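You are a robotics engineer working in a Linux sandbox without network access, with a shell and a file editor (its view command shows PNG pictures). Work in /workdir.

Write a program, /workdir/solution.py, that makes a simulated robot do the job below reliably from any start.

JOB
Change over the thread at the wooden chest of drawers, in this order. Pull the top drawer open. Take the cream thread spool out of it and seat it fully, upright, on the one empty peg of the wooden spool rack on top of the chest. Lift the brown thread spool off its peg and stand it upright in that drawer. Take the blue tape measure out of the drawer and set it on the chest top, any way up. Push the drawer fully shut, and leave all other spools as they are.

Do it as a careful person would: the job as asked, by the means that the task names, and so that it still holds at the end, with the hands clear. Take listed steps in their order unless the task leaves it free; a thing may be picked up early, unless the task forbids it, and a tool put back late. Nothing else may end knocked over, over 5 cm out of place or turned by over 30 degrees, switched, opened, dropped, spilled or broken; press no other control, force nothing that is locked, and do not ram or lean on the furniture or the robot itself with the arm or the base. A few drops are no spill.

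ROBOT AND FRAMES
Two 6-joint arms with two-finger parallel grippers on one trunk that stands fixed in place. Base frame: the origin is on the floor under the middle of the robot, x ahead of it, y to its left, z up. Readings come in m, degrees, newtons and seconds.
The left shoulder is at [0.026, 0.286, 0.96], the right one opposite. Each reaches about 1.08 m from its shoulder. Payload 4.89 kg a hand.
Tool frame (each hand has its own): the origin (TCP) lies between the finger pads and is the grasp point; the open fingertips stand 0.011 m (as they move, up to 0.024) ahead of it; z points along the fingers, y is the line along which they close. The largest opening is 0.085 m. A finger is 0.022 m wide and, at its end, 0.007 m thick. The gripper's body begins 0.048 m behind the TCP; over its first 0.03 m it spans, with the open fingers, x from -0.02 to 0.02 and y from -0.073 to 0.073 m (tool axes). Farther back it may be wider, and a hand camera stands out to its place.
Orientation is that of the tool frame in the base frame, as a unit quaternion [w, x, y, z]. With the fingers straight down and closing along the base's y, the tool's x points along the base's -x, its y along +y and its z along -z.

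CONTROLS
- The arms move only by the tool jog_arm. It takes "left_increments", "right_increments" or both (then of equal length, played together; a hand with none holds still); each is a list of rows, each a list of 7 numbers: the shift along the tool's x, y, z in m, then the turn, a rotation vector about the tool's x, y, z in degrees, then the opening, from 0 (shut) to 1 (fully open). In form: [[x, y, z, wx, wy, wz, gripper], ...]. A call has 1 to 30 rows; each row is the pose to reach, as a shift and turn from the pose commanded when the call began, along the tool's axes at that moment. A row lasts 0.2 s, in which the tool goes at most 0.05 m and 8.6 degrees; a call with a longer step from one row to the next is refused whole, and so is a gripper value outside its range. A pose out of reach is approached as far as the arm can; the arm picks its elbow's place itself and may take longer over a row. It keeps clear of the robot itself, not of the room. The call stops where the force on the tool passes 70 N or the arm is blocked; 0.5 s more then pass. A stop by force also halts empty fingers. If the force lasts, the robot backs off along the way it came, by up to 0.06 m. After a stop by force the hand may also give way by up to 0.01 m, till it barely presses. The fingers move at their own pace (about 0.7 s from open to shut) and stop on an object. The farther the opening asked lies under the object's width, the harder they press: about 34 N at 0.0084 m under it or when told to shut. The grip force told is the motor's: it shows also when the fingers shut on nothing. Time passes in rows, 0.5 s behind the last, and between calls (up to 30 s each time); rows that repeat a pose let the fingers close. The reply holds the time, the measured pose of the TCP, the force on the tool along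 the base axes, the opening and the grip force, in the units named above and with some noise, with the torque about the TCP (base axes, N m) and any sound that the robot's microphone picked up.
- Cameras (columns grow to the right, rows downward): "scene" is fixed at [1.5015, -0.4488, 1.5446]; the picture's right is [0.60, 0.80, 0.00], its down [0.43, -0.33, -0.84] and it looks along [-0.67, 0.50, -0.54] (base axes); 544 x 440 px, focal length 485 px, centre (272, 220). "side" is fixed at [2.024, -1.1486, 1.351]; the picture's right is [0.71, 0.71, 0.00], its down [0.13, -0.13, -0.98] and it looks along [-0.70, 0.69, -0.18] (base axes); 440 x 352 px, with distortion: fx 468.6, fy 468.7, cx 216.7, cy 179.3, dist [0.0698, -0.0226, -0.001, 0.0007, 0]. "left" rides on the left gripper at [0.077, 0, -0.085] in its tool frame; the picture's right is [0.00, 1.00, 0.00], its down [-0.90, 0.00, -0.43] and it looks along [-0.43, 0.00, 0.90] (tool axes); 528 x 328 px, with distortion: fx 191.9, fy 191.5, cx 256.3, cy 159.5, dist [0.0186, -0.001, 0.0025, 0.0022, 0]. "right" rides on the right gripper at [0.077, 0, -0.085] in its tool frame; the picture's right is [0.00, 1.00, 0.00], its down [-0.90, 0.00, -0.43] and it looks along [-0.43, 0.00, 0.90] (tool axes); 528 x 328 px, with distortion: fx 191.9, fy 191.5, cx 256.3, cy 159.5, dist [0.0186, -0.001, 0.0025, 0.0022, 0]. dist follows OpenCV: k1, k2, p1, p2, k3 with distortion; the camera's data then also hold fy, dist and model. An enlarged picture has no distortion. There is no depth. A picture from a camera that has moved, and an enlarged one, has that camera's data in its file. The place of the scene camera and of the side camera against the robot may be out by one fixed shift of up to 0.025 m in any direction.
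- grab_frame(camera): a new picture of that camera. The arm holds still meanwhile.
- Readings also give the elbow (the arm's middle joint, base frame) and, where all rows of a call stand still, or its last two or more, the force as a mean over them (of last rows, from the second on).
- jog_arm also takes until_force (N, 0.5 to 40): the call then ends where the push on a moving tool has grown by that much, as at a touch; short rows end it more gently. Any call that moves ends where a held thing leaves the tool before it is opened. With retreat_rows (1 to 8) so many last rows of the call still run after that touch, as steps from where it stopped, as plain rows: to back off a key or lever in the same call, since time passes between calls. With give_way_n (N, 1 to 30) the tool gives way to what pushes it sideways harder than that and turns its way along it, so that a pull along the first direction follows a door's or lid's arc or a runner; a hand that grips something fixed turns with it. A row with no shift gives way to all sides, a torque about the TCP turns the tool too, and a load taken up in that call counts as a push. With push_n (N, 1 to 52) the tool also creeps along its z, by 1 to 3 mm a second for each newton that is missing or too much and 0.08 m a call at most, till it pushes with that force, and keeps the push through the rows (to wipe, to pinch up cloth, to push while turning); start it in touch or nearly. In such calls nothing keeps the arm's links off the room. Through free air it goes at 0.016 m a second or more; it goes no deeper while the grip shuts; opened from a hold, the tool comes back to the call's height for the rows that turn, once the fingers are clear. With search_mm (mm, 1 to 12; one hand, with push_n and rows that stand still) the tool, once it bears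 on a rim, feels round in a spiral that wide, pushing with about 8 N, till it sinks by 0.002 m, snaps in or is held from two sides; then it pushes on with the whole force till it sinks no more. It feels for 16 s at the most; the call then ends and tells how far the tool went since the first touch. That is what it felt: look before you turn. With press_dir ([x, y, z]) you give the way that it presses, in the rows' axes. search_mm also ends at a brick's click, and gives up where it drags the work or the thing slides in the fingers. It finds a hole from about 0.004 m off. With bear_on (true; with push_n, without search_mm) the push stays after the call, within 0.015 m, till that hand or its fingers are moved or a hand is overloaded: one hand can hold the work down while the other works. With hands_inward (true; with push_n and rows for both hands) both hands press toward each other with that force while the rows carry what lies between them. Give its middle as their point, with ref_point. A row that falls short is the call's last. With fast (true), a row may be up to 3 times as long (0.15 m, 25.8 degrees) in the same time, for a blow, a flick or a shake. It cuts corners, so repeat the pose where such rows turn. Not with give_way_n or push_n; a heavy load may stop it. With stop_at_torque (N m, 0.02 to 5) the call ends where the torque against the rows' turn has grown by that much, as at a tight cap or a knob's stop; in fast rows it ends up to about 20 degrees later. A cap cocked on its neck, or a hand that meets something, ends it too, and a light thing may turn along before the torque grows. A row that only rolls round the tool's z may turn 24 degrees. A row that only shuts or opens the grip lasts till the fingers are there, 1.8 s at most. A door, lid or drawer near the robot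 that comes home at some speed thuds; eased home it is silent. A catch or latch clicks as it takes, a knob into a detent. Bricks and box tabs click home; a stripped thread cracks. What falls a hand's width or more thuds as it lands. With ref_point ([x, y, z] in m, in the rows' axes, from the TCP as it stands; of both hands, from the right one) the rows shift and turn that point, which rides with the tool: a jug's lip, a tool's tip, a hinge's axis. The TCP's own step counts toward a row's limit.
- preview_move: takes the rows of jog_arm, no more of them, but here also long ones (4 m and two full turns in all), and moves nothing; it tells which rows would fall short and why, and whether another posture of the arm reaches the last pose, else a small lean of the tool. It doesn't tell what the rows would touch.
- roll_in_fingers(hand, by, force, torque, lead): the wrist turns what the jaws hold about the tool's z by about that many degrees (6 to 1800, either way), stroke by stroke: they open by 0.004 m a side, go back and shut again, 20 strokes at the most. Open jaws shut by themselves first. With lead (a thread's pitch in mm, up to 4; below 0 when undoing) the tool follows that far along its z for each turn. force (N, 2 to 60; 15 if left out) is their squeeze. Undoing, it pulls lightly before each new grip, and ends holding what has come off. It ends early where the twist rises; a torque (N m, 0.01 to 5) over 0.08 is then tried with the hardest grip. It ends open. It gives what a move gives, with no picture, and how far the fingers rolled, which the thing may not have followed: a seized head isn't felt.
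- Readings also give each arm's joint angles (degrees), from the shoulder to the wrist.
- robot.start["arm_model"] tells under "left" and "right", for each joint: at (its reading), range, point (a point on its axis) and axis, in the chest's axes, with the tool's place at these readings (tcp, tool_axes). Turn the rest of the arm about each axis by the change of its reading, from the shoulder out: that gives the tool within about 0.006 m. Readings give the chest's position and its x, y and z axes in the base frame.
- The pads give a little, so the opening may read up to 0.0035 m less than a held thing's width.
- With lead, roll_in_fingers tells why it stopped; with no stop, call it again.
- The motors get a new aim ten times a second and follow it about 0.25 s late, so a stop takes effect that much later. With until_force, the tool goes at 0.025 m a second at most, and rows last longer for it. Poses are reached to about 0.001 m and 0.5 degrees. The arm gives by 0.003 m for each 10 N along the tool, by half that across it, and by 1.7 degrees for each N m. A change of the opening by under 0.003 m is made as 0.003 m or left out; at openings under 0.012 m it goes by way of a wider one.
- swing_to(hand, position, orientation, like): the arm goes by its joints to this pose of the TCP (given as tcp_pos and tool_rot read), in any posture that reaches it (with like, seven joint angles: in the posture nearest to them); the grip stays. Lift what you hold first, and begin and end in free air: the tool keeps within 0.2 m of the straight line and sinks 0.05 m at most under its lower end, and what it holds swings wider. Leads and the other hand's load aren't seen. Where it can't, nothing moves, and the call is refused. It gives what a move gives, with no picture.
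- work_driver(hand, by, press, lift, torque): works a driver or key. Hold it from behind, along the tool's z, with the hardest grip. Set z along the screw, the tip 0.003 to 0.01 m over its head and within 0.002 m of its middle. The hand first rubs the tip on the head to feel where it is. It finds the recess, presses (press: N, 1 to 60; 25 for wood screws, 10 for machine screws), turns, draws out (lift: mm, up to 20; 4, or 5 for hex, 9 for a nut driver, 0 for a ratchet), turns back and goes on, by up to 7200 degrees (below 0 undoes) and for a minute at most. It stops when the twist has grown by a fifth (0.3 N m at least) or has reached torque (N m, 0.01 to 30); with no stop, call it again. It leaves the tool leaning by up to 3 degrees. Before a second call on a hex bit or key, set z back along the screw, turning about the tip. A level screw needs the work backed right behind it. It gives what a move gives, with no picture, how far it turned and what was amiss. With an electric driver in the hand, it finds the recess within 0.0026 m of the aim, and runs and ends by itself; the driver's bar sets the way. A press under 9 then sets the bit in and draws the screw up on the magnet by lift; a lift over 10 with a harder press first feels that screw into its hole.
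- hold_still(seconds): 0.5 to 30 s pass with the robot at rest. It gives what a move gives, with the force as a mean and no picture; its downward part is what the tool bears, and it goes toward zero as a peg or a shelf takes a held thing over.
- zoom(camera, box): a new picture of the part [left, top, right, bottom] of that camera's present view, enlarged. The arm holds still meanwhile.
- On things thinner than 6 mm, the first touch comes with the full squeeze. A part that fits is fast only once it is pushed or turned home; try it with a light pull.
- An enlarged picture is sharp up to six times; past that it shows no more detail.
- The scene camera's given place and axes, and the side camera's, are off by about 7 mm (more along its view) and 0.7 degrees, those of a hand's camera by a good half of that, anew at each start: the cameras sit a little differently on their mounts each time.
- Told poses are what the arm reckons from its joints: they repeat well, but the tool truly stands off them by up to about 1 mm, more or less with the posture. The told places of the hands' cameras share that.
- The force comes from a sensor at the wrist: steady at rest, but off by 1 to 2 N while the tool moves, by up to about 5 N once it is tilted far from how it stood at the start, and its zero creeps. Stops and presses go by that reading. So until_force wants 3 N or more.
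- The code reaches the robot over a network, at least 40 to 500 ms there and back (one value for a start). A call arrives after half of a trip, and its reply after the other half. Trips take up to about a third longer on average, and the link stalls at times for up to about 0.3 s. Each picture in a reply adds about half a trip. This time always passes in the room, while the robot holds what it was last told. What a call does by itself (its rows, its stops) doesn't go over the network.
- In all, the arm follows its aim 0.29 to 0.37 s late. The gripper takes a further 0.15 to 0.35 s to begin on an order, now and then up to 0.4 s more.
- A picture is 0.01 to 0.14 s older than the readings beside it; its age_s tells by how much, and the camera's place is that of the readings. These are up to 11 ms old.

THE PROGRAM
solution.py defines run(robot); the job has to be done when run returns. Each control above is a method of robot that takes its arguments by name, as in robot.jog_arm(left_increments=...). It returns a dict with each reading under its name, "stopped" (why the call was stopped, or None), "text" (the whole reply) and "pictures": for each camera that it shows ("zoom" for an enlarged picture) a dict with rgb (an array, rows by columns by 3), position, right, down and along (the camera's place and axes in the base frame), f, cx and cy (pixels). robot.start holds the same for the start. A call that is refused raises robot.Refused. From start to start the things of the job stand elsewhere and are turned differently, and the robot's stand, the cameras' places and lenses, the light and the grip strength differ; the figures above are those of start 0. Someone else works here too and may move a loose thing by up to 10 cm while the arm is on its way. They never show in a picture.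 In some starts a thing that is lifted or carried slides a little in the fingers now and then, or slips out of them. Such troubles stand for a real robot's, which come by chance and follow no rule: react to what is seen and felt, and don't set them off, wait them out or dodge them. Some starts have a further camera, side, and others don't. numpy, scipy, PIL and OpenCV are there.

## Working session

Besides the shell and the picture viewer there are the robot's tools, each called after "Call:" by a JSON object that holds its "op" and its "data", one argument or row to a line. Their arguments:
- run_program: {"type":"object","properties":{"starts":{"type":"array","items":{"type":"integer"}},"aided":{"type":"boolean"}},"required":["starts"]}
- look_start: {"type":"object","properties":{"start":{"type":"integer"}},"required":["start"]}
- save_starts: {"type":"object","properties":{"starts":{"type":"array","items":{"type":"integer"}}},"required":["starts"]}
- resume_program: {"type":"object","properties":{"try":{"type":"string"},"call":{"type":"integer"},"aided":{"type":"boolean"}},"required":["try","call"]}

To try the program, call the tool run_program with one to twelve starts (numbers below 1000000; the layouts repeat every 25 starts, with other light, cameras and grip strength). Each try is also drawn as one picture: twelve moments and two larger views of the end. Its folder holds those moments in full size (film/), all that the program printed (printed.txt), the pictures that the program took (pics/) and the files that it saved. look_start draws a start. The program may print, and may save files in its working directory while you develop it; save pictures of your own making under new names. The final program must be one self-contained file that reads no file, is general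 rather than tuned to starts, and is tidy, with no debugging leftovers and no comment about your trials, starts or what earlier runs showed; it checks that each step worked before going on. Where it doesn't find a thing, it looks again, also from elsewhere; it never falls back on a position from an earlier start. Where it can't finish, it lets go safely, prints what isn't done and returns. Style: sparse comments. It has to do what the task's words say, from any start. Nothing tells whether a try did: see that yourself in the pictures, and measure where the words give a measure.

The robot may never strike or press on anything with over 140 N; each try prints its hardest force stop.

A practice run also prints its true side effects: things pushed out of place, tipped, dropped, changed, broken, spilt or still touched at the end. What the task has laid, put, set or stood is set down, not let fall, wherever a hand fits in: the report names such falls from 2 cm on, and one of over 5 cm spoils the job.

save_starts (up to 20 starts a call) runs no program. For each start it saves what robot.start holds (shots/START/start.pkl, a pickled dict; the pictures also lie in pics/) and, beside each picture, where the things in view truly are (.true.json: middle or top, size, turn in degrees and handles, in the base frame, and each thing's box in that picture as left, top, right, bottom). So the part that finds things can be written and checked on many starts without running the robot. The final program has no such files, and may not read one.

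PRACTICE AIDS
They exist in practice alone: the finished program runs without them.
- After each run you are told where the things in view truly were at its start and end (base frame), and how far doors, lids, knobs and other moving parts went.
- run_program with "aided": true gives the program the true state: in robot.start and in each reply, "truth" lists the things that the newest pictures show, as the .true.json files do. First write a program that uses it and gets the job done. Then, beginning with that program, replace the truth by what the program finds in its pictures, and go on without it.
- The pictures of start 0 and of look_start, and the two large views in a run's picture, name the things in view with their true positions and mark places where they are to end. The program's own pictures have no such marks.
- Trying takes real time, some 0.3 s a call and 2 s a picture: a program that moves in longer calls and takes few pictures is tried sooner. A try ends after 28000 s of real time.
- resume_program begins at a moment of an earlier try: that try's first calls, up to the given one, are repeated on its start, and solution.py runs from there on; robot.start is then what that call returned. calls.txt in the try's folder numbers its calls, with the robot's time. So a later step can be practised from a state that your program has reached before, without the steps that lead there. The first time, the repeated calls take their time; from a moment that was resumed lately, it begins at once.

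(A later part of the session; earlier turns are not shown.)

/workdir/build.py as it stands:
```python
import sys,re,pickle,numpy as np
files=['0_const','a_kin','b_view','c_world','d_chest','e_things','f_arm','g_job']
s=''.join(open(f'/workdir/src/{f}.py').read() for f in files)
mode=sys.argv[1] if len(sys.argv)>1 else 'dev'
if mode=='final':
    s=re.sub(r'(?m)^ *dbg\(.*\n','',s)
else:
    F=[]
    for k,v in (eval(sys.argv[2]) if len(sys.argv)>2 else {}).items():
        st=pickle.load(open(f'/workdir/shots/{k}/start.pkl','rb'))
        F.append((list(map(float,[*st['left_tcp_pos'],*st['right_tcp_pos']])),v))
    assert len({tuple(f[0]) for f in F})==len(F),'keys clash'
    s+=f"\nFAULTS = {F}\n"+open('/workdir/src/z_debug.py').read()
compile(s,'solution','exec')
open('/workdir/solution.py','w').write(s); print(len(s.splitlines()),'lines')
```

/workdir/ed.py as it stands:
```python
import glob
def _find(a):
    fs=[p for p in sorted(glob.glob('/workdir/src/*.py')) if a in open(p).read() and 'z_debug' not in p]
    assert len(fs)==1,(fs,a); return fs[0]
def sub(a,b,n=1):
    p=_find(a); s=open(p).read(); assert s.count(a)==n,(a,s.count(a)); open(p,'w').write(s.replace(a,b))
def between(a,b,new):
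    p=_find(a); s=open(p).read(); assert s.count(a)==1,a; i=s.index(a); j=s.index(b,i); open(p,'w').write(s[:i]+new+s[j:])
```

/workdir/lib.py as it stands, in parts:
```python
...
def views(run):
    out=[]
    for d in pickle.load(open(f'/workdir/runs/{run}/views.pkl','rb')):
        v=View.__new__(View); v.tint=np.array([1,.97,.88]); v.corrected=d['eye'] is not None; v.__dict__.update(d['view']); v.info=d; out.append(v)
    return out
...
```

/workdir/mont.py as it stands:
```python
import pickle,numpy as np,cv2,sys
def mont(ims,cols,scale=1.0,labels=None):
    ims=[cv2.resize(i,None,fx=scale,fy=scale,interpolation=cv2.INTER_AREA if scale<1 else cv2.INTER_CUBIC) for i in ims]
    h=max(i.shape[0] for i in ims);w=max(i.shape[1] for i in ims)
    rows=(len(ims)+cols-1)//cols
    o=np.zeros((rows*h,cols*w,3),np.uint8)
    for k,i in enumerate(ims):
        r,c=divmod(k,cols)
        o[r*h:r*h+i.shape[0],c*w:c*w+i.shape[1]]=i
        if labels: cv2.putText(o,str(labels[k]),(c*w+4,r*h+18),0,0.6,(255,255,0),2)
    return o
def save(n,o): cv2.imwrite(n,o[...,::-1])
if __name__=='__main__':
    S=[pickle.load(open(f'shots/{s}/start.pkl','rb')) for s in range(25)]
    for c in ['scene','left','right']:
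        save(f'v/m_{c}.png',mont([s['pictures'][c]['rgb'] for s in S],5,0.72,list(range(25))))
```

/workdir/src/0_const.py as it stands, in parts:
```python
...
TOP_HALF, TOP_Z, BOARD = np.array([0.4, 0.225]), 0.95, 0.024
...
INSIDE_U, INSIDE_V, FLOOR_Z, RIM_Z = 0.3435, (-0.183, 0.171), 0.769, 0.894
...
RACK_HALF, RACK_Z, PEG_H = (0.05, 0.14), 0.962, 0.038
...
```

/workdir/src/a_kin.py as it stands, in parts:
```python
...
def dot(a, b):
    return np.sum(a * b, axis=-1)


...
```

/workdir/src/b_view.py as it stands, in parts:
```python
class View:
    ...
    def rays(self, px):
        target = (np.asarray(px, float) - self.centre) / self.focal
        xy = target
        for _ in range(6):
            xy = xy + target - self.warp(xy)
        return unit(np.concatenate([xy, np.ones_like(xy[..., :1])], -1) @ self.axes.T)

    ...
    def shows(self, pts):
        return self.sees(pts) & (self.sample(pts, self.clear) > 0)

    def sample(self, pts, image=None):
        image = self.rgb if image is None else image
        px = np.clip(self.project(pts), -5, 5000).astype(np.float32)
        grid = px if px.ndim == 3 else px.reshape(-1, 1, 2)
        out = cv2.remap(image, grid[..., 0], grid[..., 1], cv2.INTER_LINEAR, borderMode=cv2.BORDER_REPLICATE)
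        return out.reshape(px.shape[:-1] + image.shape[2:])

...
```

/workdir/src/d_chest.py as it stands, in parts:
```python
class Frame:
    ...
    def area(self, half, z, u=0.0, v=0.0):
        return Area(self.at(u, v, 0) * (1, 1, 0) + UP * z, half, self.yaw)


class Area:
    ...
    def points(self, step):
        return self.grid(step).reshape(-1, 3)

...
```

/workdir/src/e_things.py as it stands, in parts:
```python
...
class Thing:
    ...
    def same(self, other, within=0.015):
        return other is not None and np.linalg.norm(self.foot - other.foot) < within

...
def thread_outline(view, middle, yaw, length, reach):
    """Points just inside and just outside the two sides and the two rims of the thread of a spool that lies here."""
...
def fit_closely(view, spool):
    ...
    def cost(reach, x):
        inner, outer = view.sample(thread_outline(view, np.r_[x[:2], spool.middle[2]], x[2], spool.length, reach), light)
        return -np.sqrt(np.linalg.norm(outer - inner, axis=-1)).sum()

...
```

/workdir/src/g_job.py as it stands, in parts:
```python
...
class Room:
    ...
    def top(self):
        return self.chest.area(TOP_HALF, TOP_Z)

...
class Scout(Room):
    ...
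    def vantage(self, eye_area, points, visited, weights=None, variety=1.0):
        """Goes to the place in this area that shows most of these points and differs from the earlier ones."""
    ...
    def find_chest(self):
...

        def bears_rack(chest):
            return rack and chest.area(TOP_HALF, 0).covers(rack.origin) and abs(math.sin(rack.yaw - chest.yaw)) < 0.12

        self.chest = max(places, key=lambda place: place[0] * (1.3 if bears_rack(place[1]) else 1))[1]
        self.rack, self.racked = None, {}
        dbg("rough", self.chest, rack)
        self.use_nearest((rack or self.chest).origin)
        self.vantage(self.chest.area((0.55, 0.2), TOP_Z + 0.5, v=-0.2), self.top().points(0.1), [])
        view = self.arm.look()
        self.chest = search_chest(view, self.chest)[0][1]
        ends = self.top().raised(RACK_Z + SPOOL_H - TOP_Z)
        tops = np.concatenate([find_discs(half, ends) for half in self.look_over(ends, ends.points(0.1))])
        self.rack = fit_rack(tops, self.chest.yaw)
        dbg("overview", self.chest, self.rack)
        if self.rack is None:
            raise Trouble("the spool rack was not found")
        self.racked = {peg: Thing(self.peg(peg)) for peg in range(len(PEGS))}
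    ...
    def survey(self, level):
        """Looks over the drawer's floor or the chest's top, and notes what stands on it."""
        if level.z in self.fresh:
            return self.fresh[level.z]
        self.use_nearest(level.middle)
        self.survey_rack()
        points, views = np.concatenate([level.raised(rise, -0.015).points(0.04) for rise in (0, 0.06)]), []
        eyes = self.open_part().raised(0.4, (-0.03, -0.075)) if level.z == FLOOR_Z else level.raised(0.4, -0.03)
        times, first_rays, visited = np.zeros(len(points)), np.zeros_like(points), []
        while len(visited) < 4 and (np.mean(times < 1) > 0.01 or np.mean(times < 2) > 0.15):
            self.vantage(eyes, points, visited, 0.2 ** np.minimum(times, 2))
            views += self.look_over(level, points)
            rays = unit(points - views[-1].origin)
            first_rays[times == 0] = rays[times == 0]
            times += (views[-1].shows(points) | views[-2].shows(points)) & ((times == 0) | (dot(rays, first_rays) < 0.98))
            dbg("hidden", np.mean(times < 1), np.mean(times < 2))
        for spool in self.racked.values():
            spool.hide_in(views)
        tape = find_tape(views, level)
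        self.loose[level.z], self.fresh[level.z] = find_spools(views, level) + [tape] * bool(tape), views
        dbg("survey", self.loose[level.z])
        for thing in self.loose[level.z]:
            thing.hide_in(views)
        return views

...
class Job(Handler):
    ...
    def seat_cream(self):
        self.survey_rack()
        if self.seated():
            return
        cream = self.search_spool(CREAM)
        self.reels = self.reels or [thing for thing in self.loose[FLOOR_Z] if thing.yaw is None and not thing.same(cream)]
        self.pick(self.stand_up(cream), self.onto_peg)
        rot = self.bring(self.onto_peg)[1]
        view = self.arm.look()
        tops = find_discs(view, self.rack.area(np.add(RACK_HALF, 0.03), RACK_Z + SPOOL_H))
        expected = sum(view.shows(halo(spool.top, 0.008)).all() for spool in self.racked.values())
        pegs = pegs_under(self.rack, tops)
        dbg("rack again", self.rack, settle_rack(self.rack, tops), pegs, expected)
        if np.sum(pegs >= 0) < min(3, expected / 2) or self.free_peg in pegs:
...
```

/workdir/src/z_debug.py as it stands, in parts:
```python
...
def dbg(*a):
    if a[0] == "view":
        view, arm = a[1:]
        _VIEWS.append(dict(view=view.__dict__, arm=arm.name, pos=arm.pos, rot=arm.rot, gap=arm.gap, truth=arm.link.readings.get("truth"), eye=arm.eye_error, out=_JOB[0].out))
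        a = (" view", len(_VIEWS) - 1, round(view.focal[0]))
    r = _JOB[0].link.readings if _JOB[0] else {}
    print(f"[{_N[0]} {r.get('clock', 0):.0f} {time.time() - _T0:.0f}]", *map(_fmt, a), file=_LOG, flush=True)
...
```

```bash
cd /workdir; cat > e6.py <<'E'
from ed import *
sub('''        inner, outer = view.sample(thread_outline(view, np.r_[x[:2], spool.middle[2]], x[2], spool.length, reach), light)
''','''        outline = thread_outline(view, np.r_[x[:2], spool.middle[2]], x[2], spool.length, reach)
        inner, outer = view.sample(outline, light)
''')
between("            first_rays[times == 0] = rays[times == 0]\n",'            dbg("hidden"','''            anew = dot(rays, first_rays) < 0.98
            anew &= views[-1].shows(points) | views[-2].shows(points)
            first_rays[anew & (times == 0)] = rays[anew & (times == 0)]
            times += anew
''')
sub("self.reels = self.reels or [thing for thing in self.loose[FLOOR_Z] if thing.yaw is None and not thing.same(cream)]","self.reels = self.reels or [it for it in self.loose[FLOOR_Z] if it.yaw is None and not it.same(cream)]")
E
python3 e6.py; python3 build.py dev; cat summ.py | head -30
```

```text
1876 lines
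import json,pickle,glob,numpy as np
for s in range(25):
    th={}
    allt=[]
    for f in sorted(glob.glob(f'shots/{s}/pics/*.true.json')):
        for t in json.load(open(f))['things']:
            k=(t['name'],tuple(t.get('centre',t.get('top'))))
            th[k]=t
    st=pickle.load(open(f'shots/{s}/start.pkl','rb'))
    print('==',s,list(st['pictures']),'L',st['left_tcp_pos'],'R',st['right_tcp_pos'],'chest',st['chest position'], 'scene',st['pictures']['scene']['position'])
    n=0
    for k,t in th.items():
        if t['name']=='thread spool': n+=1; sz=t['size']; continue
        t={a:b for a,b in t.items() if a!='box'}
        print('  ',t)
    print('   spools',n,sz)
```

Call:
{"op": "run_program", "data": {
  "starts": [100,101,102,103,104,105,106,107,108,109,110,111]
}}

```text
start 100: the program ran to its end; ended at 324 s after 117 calls; force stops 0; side effects: none; picture: runs/023_start100/film.png
truly, at the start (base frame, m): top notions chest drawer middle [0.95, 0.228, 0.81], slid to 0.0 (shut 0.0, open 0.343); free peg top [0.677, 0.106, 0.962], turned 0.0 degrees; thread spool middle [0.723, 0.314, 0.989], turned 0.0 degrees; notions chest top top [0.95, 0.295, 0.95], turned 0.0 degrees; thread spool middle [0.677, 0.262, 0.989], turned 0.0 degrees; thread spool middle [0.677, 0.314, 0.989], turned 0.0 degrees; thread spool middle [0.677, 0.21, 0.989], turned 0.0 degrees; thread spool middle [0.677, 0.158, 0.989], turned 0.0 degrees; thread spool middle [0.723, 0.262, 0.989], turned 0.0 degrees; thread spool middle [0.723, 0.21, 0.989], turned 0.0 degrees; spool rack middle [0.7, 0.21, 0.975], turned 0.0 degrees; thread spool middle [0.723, 0.158, 0.989], turned 0.0 degrees; thread spool middle [0.723, 0.106, 0.989], turned 0.0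 degrees
truly, at the end (base frame, m): top notions chest drawer middle [0.95, 0.228, 0.81], slid to 0.0 (shut 0.0, open 0.343); thread spool middle [0.676, 0.107, 0.989], turned -53.0 degrees; free peg top [0.677, 0.106, 0.962], turned 0.0 degrees; thread spool middle [0.652, 0.242, 0.796], turned 24.0 degrees; tape measure middle [0.611, 0.13, 0.983], turned -89.0 degrees; notions chest top top [0.95, 0.295, 0.95], turned 0.0 degrees; thread spool middle [0.677, 0.262, 0.989], turned 0.0 degrees; thread spool middle [0.677, 0.314, 0.989], turned 0.0 degrees; thread spool middle [0.677, 0.21, 0.989], turned 0.0 degrees; thread spool middle [0.677, 0.158, 0.989], turned 0.0 degrees; thread spool middle [0.723, 0.262, 0.989], turned 0.0 degrees; thread spool middle [0.723, 0.21, 0.989], turned 0.0 degrees; spool rack middle [0.7, 0.21, 0.975], turned 0.0 degrees; thread spool middle [0.723, 0.158, 0.989], turned 0.0 degrees; thread spool middle [0.723, 0.106, 0.989], turned 0.0 degrees
truly, parts that move: top notions chest drawer slides from 0 (shut) to 343 (open) mm: 0 at the start, 0 to 343 on the way, 0 at the end; second notions chest drawer slides from 0 (shut) to 343 (open) mm: 0 at the start, 0 to 0 on the way, 0 at the end
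Done.

start 101: the program ran to its end; ended at 280 s after 99 calls; force stops 0; side effects: none; picture: runs/023_start101/film.png
truly, at the start (base frame, m): top notions chest drawer middle [0.797, 0.051, 0.81], slid to 0.0 (shut 0.0, open 0.343); free peg top [0.904, 0.33, 0.962], turned -135.0 degrees; thread spool middle [1.019, 0.151, 0.989], turned -135.0 degrees; notions chest top top [0.845, 0.004, 0.95], turned -135.0 degrees; measuring jug middle [0.704, -0.138, 1.022], turned -135.0 degrees
truly, at the end (base frame, m): top notions chest drawer middle [0.797, 0.051, 0.81], slid to 0.0 (shut 0.0, open 0.343); thread spool middle [0.905, 0.331, 0.989], turned -171.0 degrees; free peg top [0.904, 0.33, 0.962], turned -135.0 degrees; thread spool middle [0.82, -0.057, 0.796], turned 88.0 degrees; tape measure middle [0.627, 0.022, 0.983], turned 0.0 degrees; notions chest top top [0.845, 0.004, 0.95], turned -135.0 degrees; measuring jug middle [0.704, -0.138, 1.022], turned -135.0 degrees
truly, parts that move: top notions chest drawer slides from 0 (shut) to 343 (open) mm: 0 at the start, 0 to 343 on the way, 0 at the end; second notions chest drawer slides from 0 (shut) to 343 (open) mm: 0 at the start, 0 to 0 on the way, 0 at the end
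Done.

start 102: the program ran to its end; ended at 274 s after 97 calls; force stops 0; side effects: none; picture: runs/023_start102/film.png
truly, at the start (base frame, m): top notions chest drawer middle [0.797, 0.051, 0.81], slid to 0.0 (shut 0.0, open 0.343); free peg top [0.904, 0.33, 0.962], turned -135.0 degrees; thread spool middle [1.019, 0.151, 0.989], turned -135.0 degrees; notions chest top top [0.845, 0.004, 0.95], turned -135.0 degrees; measuring jug middle [0.704, -0.138, 1.022], turned -135.0 degrees
truly, at the end (base frame, m): top notions chest drawer middle [0.797, 0.051, 0.81], slid to -0.0 (shut 0.0, open 0.343); thread spool middle [0.905, 0.33, 0.989], turned 6.0 degrees; free peg top [0.904, 0.33, 0.962], turned -135.0 degrees; thread spool middle [0.807, -0.071, 0.796], turned 105.0 degrees; tape measure middle [0.826, 0.22, 0.983], turned 30.0 degrees; notions chest top top [0.845, 0.004, 0.95], turned -135.0 degrees; measuring jug middle [0.704, -0.138, 1.022], turned -135.0 degrees
truly, parts that move: top notions chest drawer slides from 0 (shut) to 343 (open) mm: 0 at the start, 0 to 343 on the way, -0 at the end; second notions chest drawer slides from 0 (shut) to 343 (open) mm: 0 at the start, 0 to 0 on the way, 0 at the end
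Done.

start 103: the program ran to its end; ended at 280 s after 101 calls; force stops 0; side effects: none; picture: runs/023_start103/film.png
truly, at the start (base frame, m): top notions chest drawer middle [0.797, 0.051, 0.81], slid to 0.0 (shut 0.0, open 0.343); free peg top [0.904, 0.33, 0.962], turned -135.0 degrees; thread spool middle [1.019, 0.151, 0.989], turned -135.0 degrees; notions chest top top [0.845, 0.004, 0.95], turned -135.0 degrees; measuring jug middle [0.704, -0.138, 1.022], turned -135.0 degrees
truly, at the end (base frame, m): top notions chest drawer middle [0.797, 0.051, 0.81], slid to 0.0 (shut 0.0, open 0.343); thread spool middle [0.906, 0.331, 0.989], turned -18.0 degrees; free peg top [0.905, 0.33, 0.962], turned -135.0 degrees; thread spool middle [0.807, -0.072, 0.796], turned 83.0 degrees; tape measure middle [0.833, 0.226, 0.983], turned -165.0 degrees; notions chest top top [0.845, 0.004, 0.95], turned -135.0 degrees; measuring jug middle [0.704, -0.138, 1.022], turned -135.0 degrees
truly, parts that move: top notions chest drawer slides from 0 (shut) to 343 (open) mm: 0 at the start, 0 to 343 on the way, 0 at the end; second notions chest drawer slides from 0 (shut) to 343 (open) mm: 0 at the start, 0 to 0 on the way, 0 at the end
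Done.

start 104: the program ran to its end; ended at 271 s after 98 calls; force stops 0; side effects: none; picture: runs/023_start104/film.png
truly, at the start (base frame, m): top notions chest drawer middle [0.797, 0.051, 0.81], slid to -0.0 (shut 0.0, open 0.343); free peg top [0.904, 0.33, 0.962], turned -135.0 degrees; thread spool middle [1.019, 0.151, 0.989], turned -135.0 degrees; notions chest top top [0.845, 0.004, 0.95], turned -135.0 degrees; measuring jug middle [0.704, -0.138, 1.022], turned -135.0 degrees; fabric offcut middle [0.847, 0.012, 0.951], its own corners [[1.019, -0.011, 0.95], [0.847, 0.175, 0.952], [0.692, 0.04, 0.951], [0.864, -0.145, 0.955]], 100% lying open
truly, at the end (base frame, m): top notions chest drawer middle [0.797, 0.051, 0.81], slid to 0.0 (shut 0.0, open 0.343); thread spool middle [0.904, 0.33, 0.989], turned -153.0 degrees; free peg top [0.904, 0.33, 0.962], turned -135.0 degrees; thread spool middle [0.807, -0.072, 0.796], turned 105.0 degrees; tape measure middle [0.833, 0.227, 0.983], turned -120.0 degrees; notions chest top top [0.845, 0.004, 0.95], turned -135.0 degrees; measuring jug middle [0.704, -0.138, 1.022], turned -135.0 degrees; fabric offcut middle [0.847, 0.012, 0.951], its own corners [[1.019, -0.011, 0.95], [0.847, 0.175, 0.952], [0.692, 0.04, 0.951], [0.864, -0.145, 0.955]], 100% lying open
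truly, parts that move: top notions chest drawer slides from 0 (shut) to 343 (open) mm: -0 at the start, -0 to 343 on the way, 0 at the end; second notions chest drawer slides from 0 (shut) to 343 (open) mm: 0 at the start, 0 to 0 on the way, 0 at the end
Done.

start 105: the program ran to its end; ended at 293 s after 115 calls; force stops 0; side effects: none; picture: runs/023_start105/film.png
truly, at the start (base frame, m): top notions chest drawer middle [1.0, 0.228, 0.81], slid to 0.0 (shut 0.0, open 0.343); free peg top [0.727, 0.106, 0.962], turned 0.0 degrees; thread spool middle [0.773, 0.314, 0.989], turned 0.0 degrees; notions chest top top [1.0, 0.295, 0.95], turned 0.0 degrees; thread spool middle [0.727, 0.21, 0.989], turned 0.0 degrees; thread spool middle [0.727, 0.158, 0.989], turned 0.0 degrees; thread spool middle [0.727, 0.262, 0.989], turned 0.0 degrees; thread spool middle [0.727, 0.314, 0.989], turned 0.0 degrees; thread spool middle [0.773, 0.21, 0.989], turned 0.0 degrees; thread spool middle [0.773, 0.158, 0.989], turned 0.0 degrees; spool rack middle [0.75, 0.21, 0.975], turned 0.0 degrees; thread spool middle [0.773, 0.262, 0.989], turned 0.0 degrees; thread spool middle [0.773, 0.106, 0.989], turned 0.0 degrees
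truly, at the end (base frame, m): top notions chest drawer middle [1.0, 0.228, 0.81], slid to 0.0 (shut 0.0, open 0.343); thread spool middle [0.727, 0.105, 0.989], turned -102.0 degrees; free peg top [0.727, 0.106, 0.962], turned 0.0 degrees; thread spool middle [0.703, 0.367, 0.796], turned -5.0 degrees; tape measure middle [0.659, 0.129, 0.983], turned -120.0 degrees; notions chest top top [1.0, 0.295, 0.95], turned 0.0 degrees; thread spool middle [0.727, 0.21, 0.989], turned 0.0 degrees; thread spool middle [0.727, 0.158, 0.989], turned 0.0 degrees; thread spool middle [0.727, 0.262, 0.989], turned 0.0 degrees; thread spool middle [0.727, 0.314, 0.989], turned 0.0 degrees; thread spool middle [0.773, 0.21, 0.989], turned 0.0 degrees; thread spool middle [0.773, 0.158, 0.989], turned 0.0 degrees; spool rack middle [0.75, 0.21, 0.975], turned 0.0 degrees; thread spool middle [0.773, 0.262, 0.989], turned 0.0 degrees; thread spool middle [0.773, 0.106, 0.989], turned 0.0 degrees
truly, parts that move: top notions chest drawer slides from 0 (shut) to 343 (open) mm: 0 at the start, 0 to 343 on the way, 0 at the end; second notions chest drawer slides from 0 (shut) to 343 (open) mm: 0 at the start, 0 to 0 on the way, 0 at the end
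Done.

start 106: the program ran to its end; ended at 303 s after 97 calls; force stops 0; side effects: none; picture: runs/023_start106/film.png
truly, at the start (base frame, m): top notions chest drawer middle [0.797, 0.051, 0.81], slid to 0.0 (shut 0.0, open 0.343); free peg top [0.904, 0.33, 0.962], turned -135.0 degrees; thread spool middle [1.019, 0.151, 0.989], turned -135.0 degrees; notions chest top top [0.845, 0.004, 0.95], turned -135.0 degrees; measuring jug middle [0.704, -0.138, 1.022], turned -135.0 degrees
truly, at the end (base frame, m): top notions chest drawer middle [0.797, 0.051, 0.81], slid to 0.0 (shut 0.0, open 0.343); thread spool middle [0.904, 0.33, 0.989], turned -139.0 degrees; free peg top [0.904, 0.33, 0.962], turned -135.0 degrees; thread spool middle [0.82, -0.057, 0.796], turned 105.0 degrees; tape measure middle [0.835, 0.226, 0.983], turned 106.0 degrees; notions chest top top [0.845, 0.004, 0.95], turned -135.0 degrees; measuring jug middle [0.704, -0.138, 1.022], turned -135.0 degrees
truly, parts that move: top notions chest drawer slides from 0 (shut) to 343 (open) mm: 0 at the start, 0 to 343 on the way, 0 at the end; second notions chest drawer slides from 0 (shut) to 343 (open) mm: 0 at the start, 0 to 0 on the way, 0 at the end
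Done.

start 107: the program ran to its end; ended at 269 s after 102 calls; force stops 0; side effects: none; picture: runs/023_start107/film.png
truly, at the start (base frame, m): top notions chest drawer middle [0.797, 0.051, 0.81], slid to 0.0 (shut 0.0, open 0.343); free peg top [0.904, 0.33, 0.962], turned -135.0 degrees; thread spool middle [1.019, 0.151, 0.989], turned -135.0 degrees; notions chest top top [0.845, 0.004, 0.95], turned -135.0 degrees; measuring jug middle [0.704, -0.138, 1.022], turned -135.0 degrees
truly, at the end (base frame, m): top notions chest drawer middle [0.797, 0.051, 0.81], slid to -0.0 (shut 0.0, open 0.343); thread spool middle [0.905, 0.33, 0.989], turned -2.0 degrees; free peg top [0.904, 0.33, 0.962], turned -135.0 degrees; thread spool middle [0.819, -0.056, 0.796], turned 104.0 degrees; tape measure middle [0.833, 0.227, 0.983], turned 14.0 degrees; notions chest top top [0.845, 0.004, 0.95], turned -135.0 degrees; measuring jug middle [0.704, -0.138, 1.022], turned -135.0 degrees
truly, parts that move: top notions chest drawer slides from 0 (shut) to 343 (open) mm: 0 at the start, 0 to 343 on the way, -0 at the end; second notions chest drawer slides from 0 (shut) to 343 (open) mm: 0 at the start, 0 to 0 on the way, 0 at the end
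Done.

start 108: the program ran to its end; ended at 323 s after 123 calls; force stops 0; side effects: none; picture: runs/023_start108/film.png
truly, at the start (base frame, m): top notions chest drawer middle [1.0, 0.228, 0.81], slid to 0.0 (shut 0.0, open 0.343); free peg top [0.727, 0.106, 0.962], turned 0.0 degrees; thread spool middle [0.773, 0.314, 0.989], turned 0.0 degrees; notions chest top top [1.0, 0.295, 0.95], turned 0.0 degrees
truly, at the end (base frame, m): top notions chest drawer middle [1.0, 0.228, 0.81], slid to 0.0 (shut 0.0, open 0.343); thread spool middle [0.728, 0.106, 0.989], turned -43.0 degrees; free peg top [0.727, 0.106, 0.962], turned 0.0 degrees; thread spool middle [0.702, 0.241, 0.796], turned 110.0 degrees; tape measure middle [0.659, 0.128, 0.983], turned -165.0 degrees; notions chest top top [1.0, 0.295, 0.95], turned 0.0 degrees
truly, parts that move: top notions chest drawer slides from 0 (shut) to 343 (open) mm: 0 at the start, 0 to 343 on the way, 0 at the end; second notions chest drawer slides from 0 (shut) to 343 (open) mm: 0 at the start, 0 to 0 on the way, 0 at the end
find chest: the spool rack was not found
Done.

start 109: the program ran to its end; ended at 277 s after 102 calls; force stops 0; side effects: none; picture: runs/023_start109/film.png
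truly, at the start (base frame, m): top notions chest drawer middle [0.797, 0.051, 0.81], slid to 0.0 (shut 0.0, open 0.343); free peg top [0.904, 0.33, 0.962], turned -135.0 degrees; thread spool middle [1.019, 0.151, 0.989], turned -135.0 degrees; notions chest top top [0.845, 0.004, 0.95], turned -135.0 degrees; measuring jug middle [0.704, -0.138, 1.022], turned -135.0 degrees
truly, at the end (base frame, m): top notions chest drawer middle [0.797, 0.051, 0.81], slid to 0.0 (shut 0.0, open 0.343); thread spool middle [0.904, 0.33, 0.989], turned -85.0 degrees; free peg top [0.904, 0.33, 0.962], turned -135.0 degrees; thread spool middle [0.821, -0.057, 0.796], turned 100.0 degrees; tape measure middle [0.833, 0.226, 0.983], turned -120.0 degrees; notions chest top top [0.845, 0.004, 0.95], turned -135.0 degrees; measuring jug middle [0.704, -0.138, 1.022], turned -135.0 degrees
truly, parts that move: top notions chest drawer slides from 0 (shut) to 343 (open) mm: 0 at the start, 0 to 343 on the way, 0 at the end; second notions chest drawer slides from 0 (shut) to 343 (open) mm: 0 at the start, 0 to 0 on the way, 0 at the end
Done.

start 110: the program ran to its end; ended at 438 s after 152 calls; force stops 0; side effects: none; picture: runs/023_start110/film.png
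truly, at the start (base frame, m): top notions chest drawer middle [0.797, 0.051, 0.81], slid to 0.0 (shut 0.0, open 0.343); free peg top [0.904, 0.33, 0.962], turned -135.0 degrees; thread spool middle [1.019, 0.151, 0.989], turned -135.0 degrees; notions chest top top [0.845, 0.004, 0.95], turned -135.0 degrees; measuring jug middle [0.704, -0.138, 1.022], turned -135.0 degrees
truly, at the end (base frame, m): top notions chest drawer middle [0.797, 0.051, 0.81], slid to -0.0 (shut 0.0, open 0.343); thread spool middle [0.906, 0.33, 0.989], turned -54.0 degrees; free peg top [0.905, 0.331, 0.962], turned -135.0 degrees; thread spool middle [0.821, -0.058, 0.796], turned 83.0 degrees; tape measure middle [0.833, 0.226, 0.983], turned -120.0 degrees; notions chest top top [0.845, 0.004, 0.95], turned -135.0 degrees; measuring jug middle [0.704, -0.138, 1.022], turned -135.0 degrees
truly, parts that move: top notions chest drawer slides from 0 (shut) to 343 (open) mm: 0 at the start, 0 to 343 on the way, -0 at the end; second notions chest drawer slides from 0 (shut) to 343 (open) mm: 0 at the start, 0 to 0 on the way, 0 at the end
lay out tape: the left arm was stopped: stopped in row 7 (left hand): the held thing left the tool; the commanded pose is now the measured one
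lay out tape: the left arm was stopped: stopped in row 10 (left hand): the held thing left the tool; the commanded pose is now the measured one
Done.

start 111: the program ran to its end; ended at 328 s after 123 calls; force stops 0; side effects: none; picture: runs/023_start111/film.png
truly, at the start (base frame, m): top notions chest drawer middle [1.0, 0.228, 0.81], slid to 0.0 (shut 0.0, open 0.343); free peg top [0.727, 0.106, 0.962], turned 0.0 degrees; thread spool middle [0.773, 0.314, 0.989], turned 0.0 degrees; notions chest top top [1.0, 0.295, 0.95], turned 0.0 degrees
truly, at the end (base frame, m): top notions chest drawer middle [1.0, 0.228, 0.81], slid to 0.0 (shut 0.0, open 0.343); thread spool middle [0.727, 0.107, 0.989], turned -137.0 degrees; free peg top [0.727, 0.106, 0.962], turned 0.0 degrees; thread spool middle [0.7, 0.183, 0.796], turned -5.0 degrees; tape measure middle [0.66, 0.311, 0.983], turned -165.0 degrees; notions chest top top [1.0, 0.295, 0.95], turned 0.0 degrees
truly, parts that move: top notions chest drawer slides from 0 (shut) to 343 (open) mm: 0 at the start, 0 to 343 on the way, 0 at the end; second notions chest drawer slides from 0 (shut) to 343 (open) mm: 0 at the start, 0 to 0 on the way, 0 at the end
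find chest: the spool rack was not found
Done.
```

View /workdir/runs/023_start110/film.png

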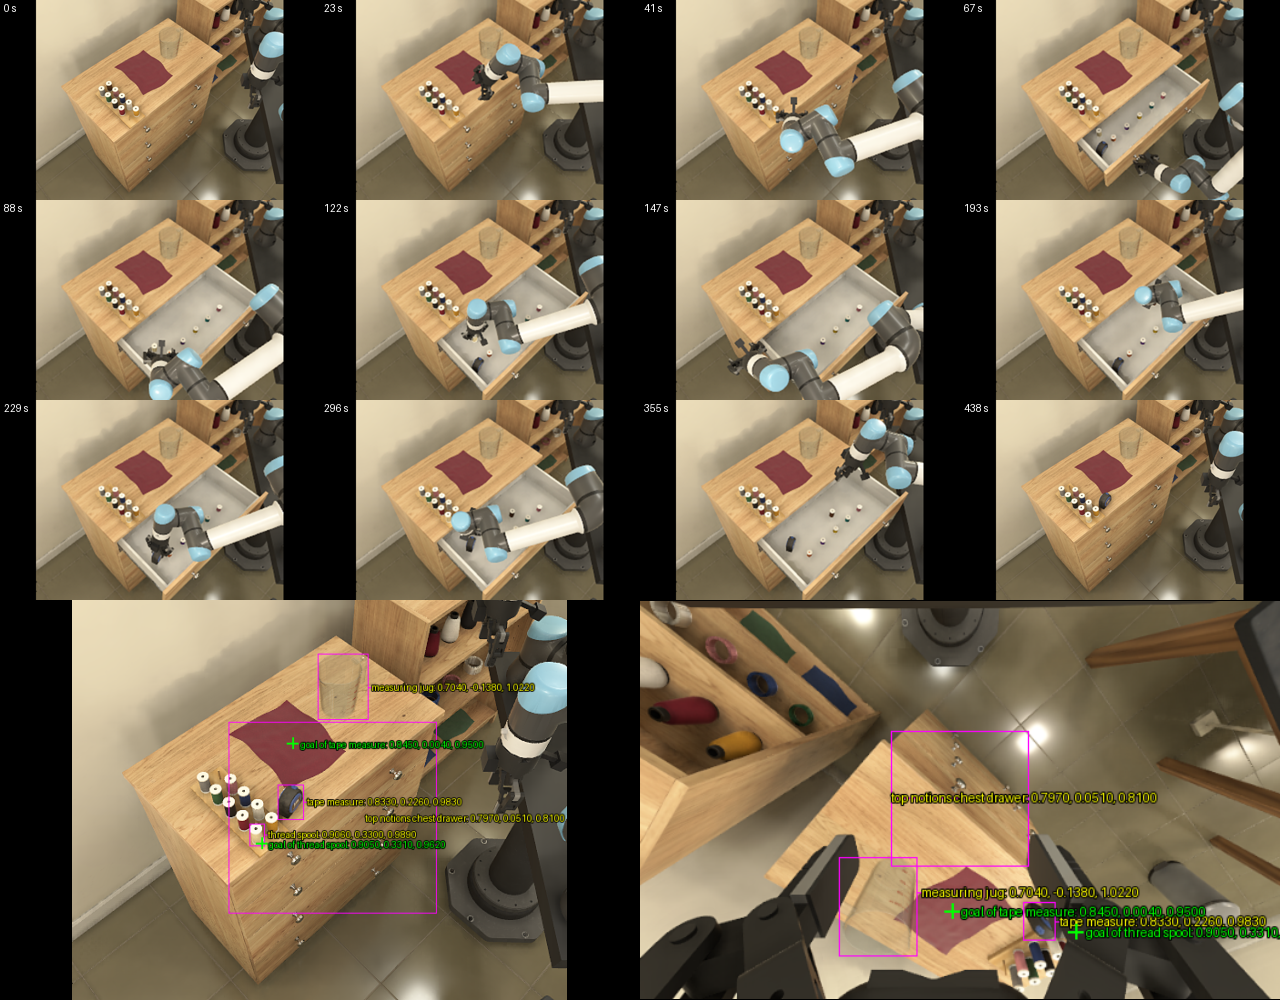

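```bash
cd /workdir; for s in 108 111; do grep -E "rough|vantage|overview|TROUBLE|chest F" runs/023_start$s/log.txt | head -8 | cut -c1-150; done; grep -l "rack was not found" runs/*/printed.txt; python3 - <<'E'
from lib import *
ims=[]
for s in (108,111):
    V=views(f'023_start{s}'); ims+=[v.rgb for v in V[:3]]
save('v/a.png',mont(ims,3,1))
E
```

```text
[1 0 8] rough F(1.0071,0.2637,0.00) F(0.7564,0.1874,0.11)
[1 0 8] vantage left [-0.3333 -0.2     1.45  ] 4.6677
[6 12 26] overview F(1.0071,0.2887,0.00) None
[6 12 26] TROUBLE the spool rack was not found 
[9 21 45] rough F(1.0071,0.2637,0.00) F(0.7563,0.1873,0.11)
[9 21 45] vantage left [-0.3333  0.      1.45  ] 5.3029
[13 30 61] overview F(0.9946,0.2887,0.00) F(0.7492,0.2630,0.06)
[13 30 61] vantage left [-0.2454 -0.0257  1.262 ] 8.2993
[1 0 10] rough F(1.0120,0.2583,0.00) F(0.7534,0.1793,-0.21)
[1 0 10] vantage left [-0.3333 -0.2     1.45  ] 4.6681
[6 12 28] overview F(0.9995,0.2958,0.00) None
[6 12 28] TROUBLE the spool rack was not found 
[9 21 42] rough F(1.0120,0.2583,0.00) F(0.7534,0.1793,-0.20)
[9 21 42] vantage left [-0.3333  0.      1.45  ] 5.2994
[13 30 55] overview F(0.9870,0.2958,0.00) F(0.7471,0.2618,0.04)
[13 30 55] vantage left [-0.2398 -0.034   1.262 ] 8.2965
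runs/015_start17/printed.txt
runs/015_start18/printed.txt
runs/016_start18/printed.txt
runs/023_start108/printed.txt
runs/023_start111/printed.txt
```

View /workdir/v/a.png

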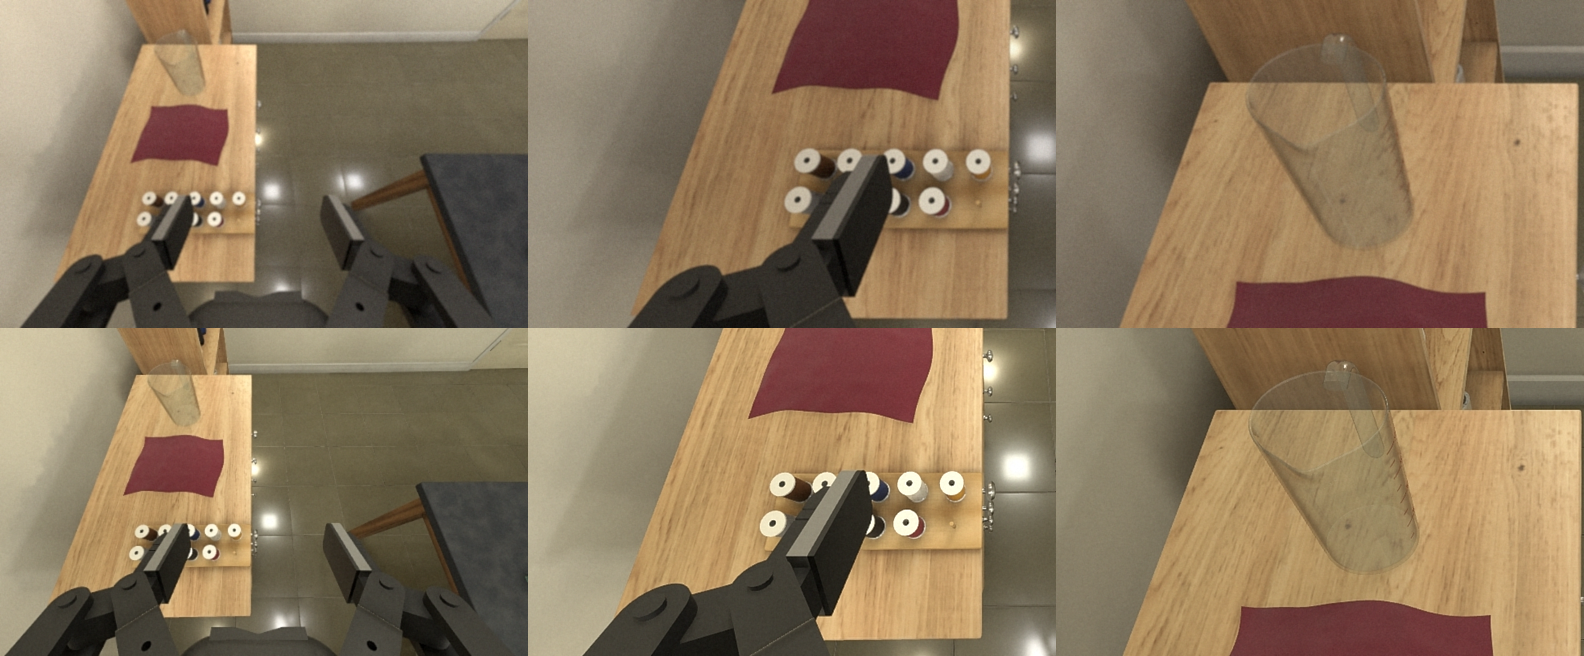

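```bash
cd /workdir; cat > e7.py <<'E'
from ed import *
sub('''        self.vantage(self.chest.area((0.55, 0.2), TOP_Z + 0.5, v=-0.2), self.top().points(0.1), [])
''','''        points = np.r_[self.top().points(0.1), rack.area(RACK_HALF, RACK_Z).points(0.05) if rack else np.zeros((0, 3))]
        self.vantage(self.chest.area((0.55, 0.2), TOP_Z + 0.5, v=-0.2), points, [])
''')
E
python3 e7.py; python3 build.py dev "{26:[('tape',-.1,-.399,.885)],31:[('brown',-.2,-.399,.88)],30:[('cream',-.1,-.399,.87)],25:[('tape',-.09,-.385,.875)]}"
```

```text
1877 lines
```

Call:
{"op": "run_program", "data": {
  "starts": [26,31,30,25],
  "aided": true
}}

```text
start 26: the program ran to its end; ended at 391 s after 138 calls; force stops 0; side effects: none; picture: runs/024_start26/film.png
truly, at the start (base frame, m): top notions chest drawer middle [0.797, 0.051, 0.81], slid to 0.0 (shut 0.0, open 0.343); free peg top [0.904, 0.33, 0.962], turned -135.0 degrees; thread spool middle [1.019, 0.151, 0.989], turned -135.0 degrees; notions chest top top [0.845, 0.004, 0.95], turned -135.0 degrees; measuring jug middle [0.704, -0.138, 1.022], turned -135.0 degrees
truly, at the end (base frame, m): top notions chest drawer middle [0.797, 0.051, 0.81], slid to 0.0 (shut 0.0, open 0.343); thread spool middle [0.904, 0.33, 0.989], turned -147.0 degrees; free peg top [0.904, 0.33, 0.962], turned -135.0 degrees; thread spool middle [0.821, -0.057, 0.796], turned 100.0 degrees; tape measure middle [0.833, 0.226, 0.966], turned 149.0 degrees; notions chest top top [0.845, 0.004, 0.95], turned -135.0 degrees; measuring jug middle [0.704, -0.138, 1.022], turned -135.0 degrees
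truly, parts that move: top notions chest drawer slides from 0 (shut) to 343 (open) mm: 0 at the start, 0 to 343 on the way, 0 at the end; second notions chest drawer slides from 0 (shut) to 343 (open) mm: 0 at the start, 0 to 0 on the way, 0 at the end
lay out tape: injected drop
Done.

start 31: the program ran to its end; ended at 409 s after 187 calls; force stops 0; side effects: none; picture: runs/024_start31/film.png
truly, at the start (base frame, m): top notions chest drawer middle [0.797, 0.051, 0.81], slid to 0.0 (shut 0.0, open 0.343); free peg top [0.904, 0.33, 0.962], turned -135.0 degrees; thread spool middle [1.019, 0.151, 0.989], turned -135.0 degrees; notions chest top top [0.845, 0.004, 0.95], turned -135.0 degrees; measuring jug middle [0.704, -0.138, 1.022], turned -135.0 degrees; fabric offcut middle [0.847, 0.012, 0.951], its own corners [[1.019, -0.011, 0.95], [0.847, 0.175, 0.952], [0.692, 0.04, 0.951], [0.864, -0.145, 0.955]], 100% lying open
truly, at the end (base frame, m): top notions chest drawer middle [0.797, 0.051, 0.81], slid to -0.0 (shut 0.0, open 0.343); thread spool middle [0.905, 0.331, 0.989], turned -139.0 degrees; free peg top [0.904, 0.33, 0.962], turned -135.0 degrees; thread spool middle [0.779, -0.101, 0.796], turned -112.0 degrees; tape measure middle [0.834, 0.226, 0.983], turned 105.0 degrees; notions chest top top [0.845, 0.004, 0.95], turned -135.0 degrees; measuring jug middle [0.704, -0.138, 1.022], turned -135.0 degrees; fabric offcut middle [0.847, 0.012, 0.951], its own corners [[1.019, -0.011, 0.95], [0.847, 0.175, 0.952], [0.692, 0.04, 0.951], [0.864, -0.145, 0.955]], 100% lying open
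truly, parts that move: top notions chest drawer slides from 0 (shut) to 343 (open) mm: 0 at the start, 0 to 343 on the way, -0 at the end; second notions chest drawer slides from 0 (shut) to 343 (open) mm: 0 at the start, 0 to 0 on the way, 0 at the end
stow brown: injected drop
Done.

start 30: the program ran to its end; ended at 357 s after 144 calls; force stops 0; side effects: none; picture: runs/024_start30/film.png
truly, at the start (base frame, m): top notions chest drawer middle [1.0, 0.228, 0.81], slid to 0.0 (shut 0.0, open 0.343); free peg top [0.727, 0.106, 0.962], turned 0.0 degrees; thread spool middle [0.773, 0.314, 0.989], turned 0.0 degrees; notions chest top top [1.0, 0.295, 0.95], turned 0.0 degrees; thread spool middle [0.727, 0.262, 0.989], turned 0.0 degrees; thread spool middle [0.727, 0.21, 0.989], turned 0.0 degrees; thread spool middle [0.727, 0.314, 0.989], turned 0.0 degrees; thread spool middle [0.727, 0.158, 0.989], turned 0.0 degrees; thread spool middle [0.773, 0.262, 0.989], turned 0.0 degrees; thread spool middle [0.773, 0.21, 0.989], turned 0.0 degrees; spool rack middle [0.75, 0.21, 0.975], turned 0.0 degrees; thread spool middle [0.773, 0.158, 0.989], turned 0.0 degrees; thread spool middle [0.773, 0.106, 0.989], turned 0.0 degrees
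truly, at the end (base frame, m): top notions chest drawer middle [1.0, 0.228, 0.81], slid to -0.0 (shut 0.0, open 0.343); thread spool middle [0.727, 0.106, 0.989], turned -83.0 degrees; free peg top [0.727, 0.106, 0.962], turned 0.0 degrees; thread spool middle [0.701, 0.163, 0.796], turned 85.0 degrees; tape measure middle [0.659, 0.129, 0.983], turned -135.0 degrees; notions chest top top [1.0, 0.295, 0.95], turned 0.0 degrees; thread spool middle [0.727, 0.262, 0.989], turned 0.0 degrees; thread spool middle [0.727, 0.21, 0.989], turned 0.0 degrees; thread spool middle [0.727, 0.314, 0.989], turned 0.0 degrees; thread spool middle [0.727, 0.158, 0.989], turned 0.0 degrees; thread spool middle [0.773, 0.262, 0.989], turned 0.0 degrees; thread spool middle [0.773, 0.21, 0.989], turned 0.0 degrees; spool rack middle [0.75, 0.21, 0.975], turned 0.0 degrees; thread spool middle [0.773, 0.158, 0.989], turned 0.0 degrees; thread spool middle [0.773, 0.106, 0.989], turned 0.0 degrees
truly, parts that move: top notions chest drawer slides from 0 (shut) to 343 (open) mm: 0 at the start, 0 to 343 on the way, -0 at the end; second notions chest drawer slides from 0 (shut) to 343 (open) mm: 0 at the start, 0 to 0 on the way, 0 at the end
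seat cream: injected drop
Done.

start 25: the program ran to its end; ended at 457 s after 192 calls; force stops 0; side effects: tape was dropped, not set down; tape measure was let fall 10 cm into its place; picture: runs/024_start25/film.png
truly, at the start (base frame, m): top notions chest drawer middle [0.95, 0.228, 0.81], slid to 0.0 (shut 0.0, open 0.343); free peg top [0.677, 0.106, 0.962], turned 0.0 degrees; thread spool middle [0.723, 0.314, 0.989], turned 0.0 degrees; notions chest top top [0.95, 0.295, 0.95], turned 0.0 degrees; thread spool middle [0.677, 0.158, 0.989], turned 0.0 degrees; thread spool middle [0.677, 0.21, 0.989], turned 0.0 degrees
truly, at the end (base frame, m): top notions chest drawer middle [0.95, -0.115, 0.81], slid to 0.3429 (shut 0.0, open 0.343); thread spool middle [0.678, 0.105, 0.989], turned -52.0 degrees; free peg top [0.677, 0.106, 0.962], turned 0.0 degrees; thread spool middle [0.652, -0.162, 0.796], turned -5.0 degrees; top notions chest drawer inside top [0.95, -0.054, 0.769], turned 0.0 degrees; tape measure middle [0.833, 0.079, 0.804], turned -64.0 degrees; notions chest top top [0.95, 0.295, 0.95], turned 0.0 degrees; thread spool middle [0.677, 0.158, 0.989], turned 0.0 degrees; thread spool middle [0.677, 0.21, 0.989], turned 0.0 degrees
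truly, parts that move: top notions chest drawer slides from 0 (shut) to 343 (open) mm: 0 at the start, 0 to 343 on the way, 342.9 at the end; second notions chest drawer slides from 0 (shut) to 343 (open) mm: 0 at the start, 0 to 0 on the way, 0 at the end
lay out tape: injected drop
lay out tape: it is out of the hands' reach
lay out tape: it is out of the hands' reach
lay out tape: it is out of the hands' reach
lay out tape: it is out of the hands' reach
lay out tape: it is out of the hands' reach
Not done: set the tape measure on the top; put right what a fall may have upset in the drawer; shut the drawer
```

```bash
cd /workdir; python3 build.py dev
```

```text
1877 lines
```

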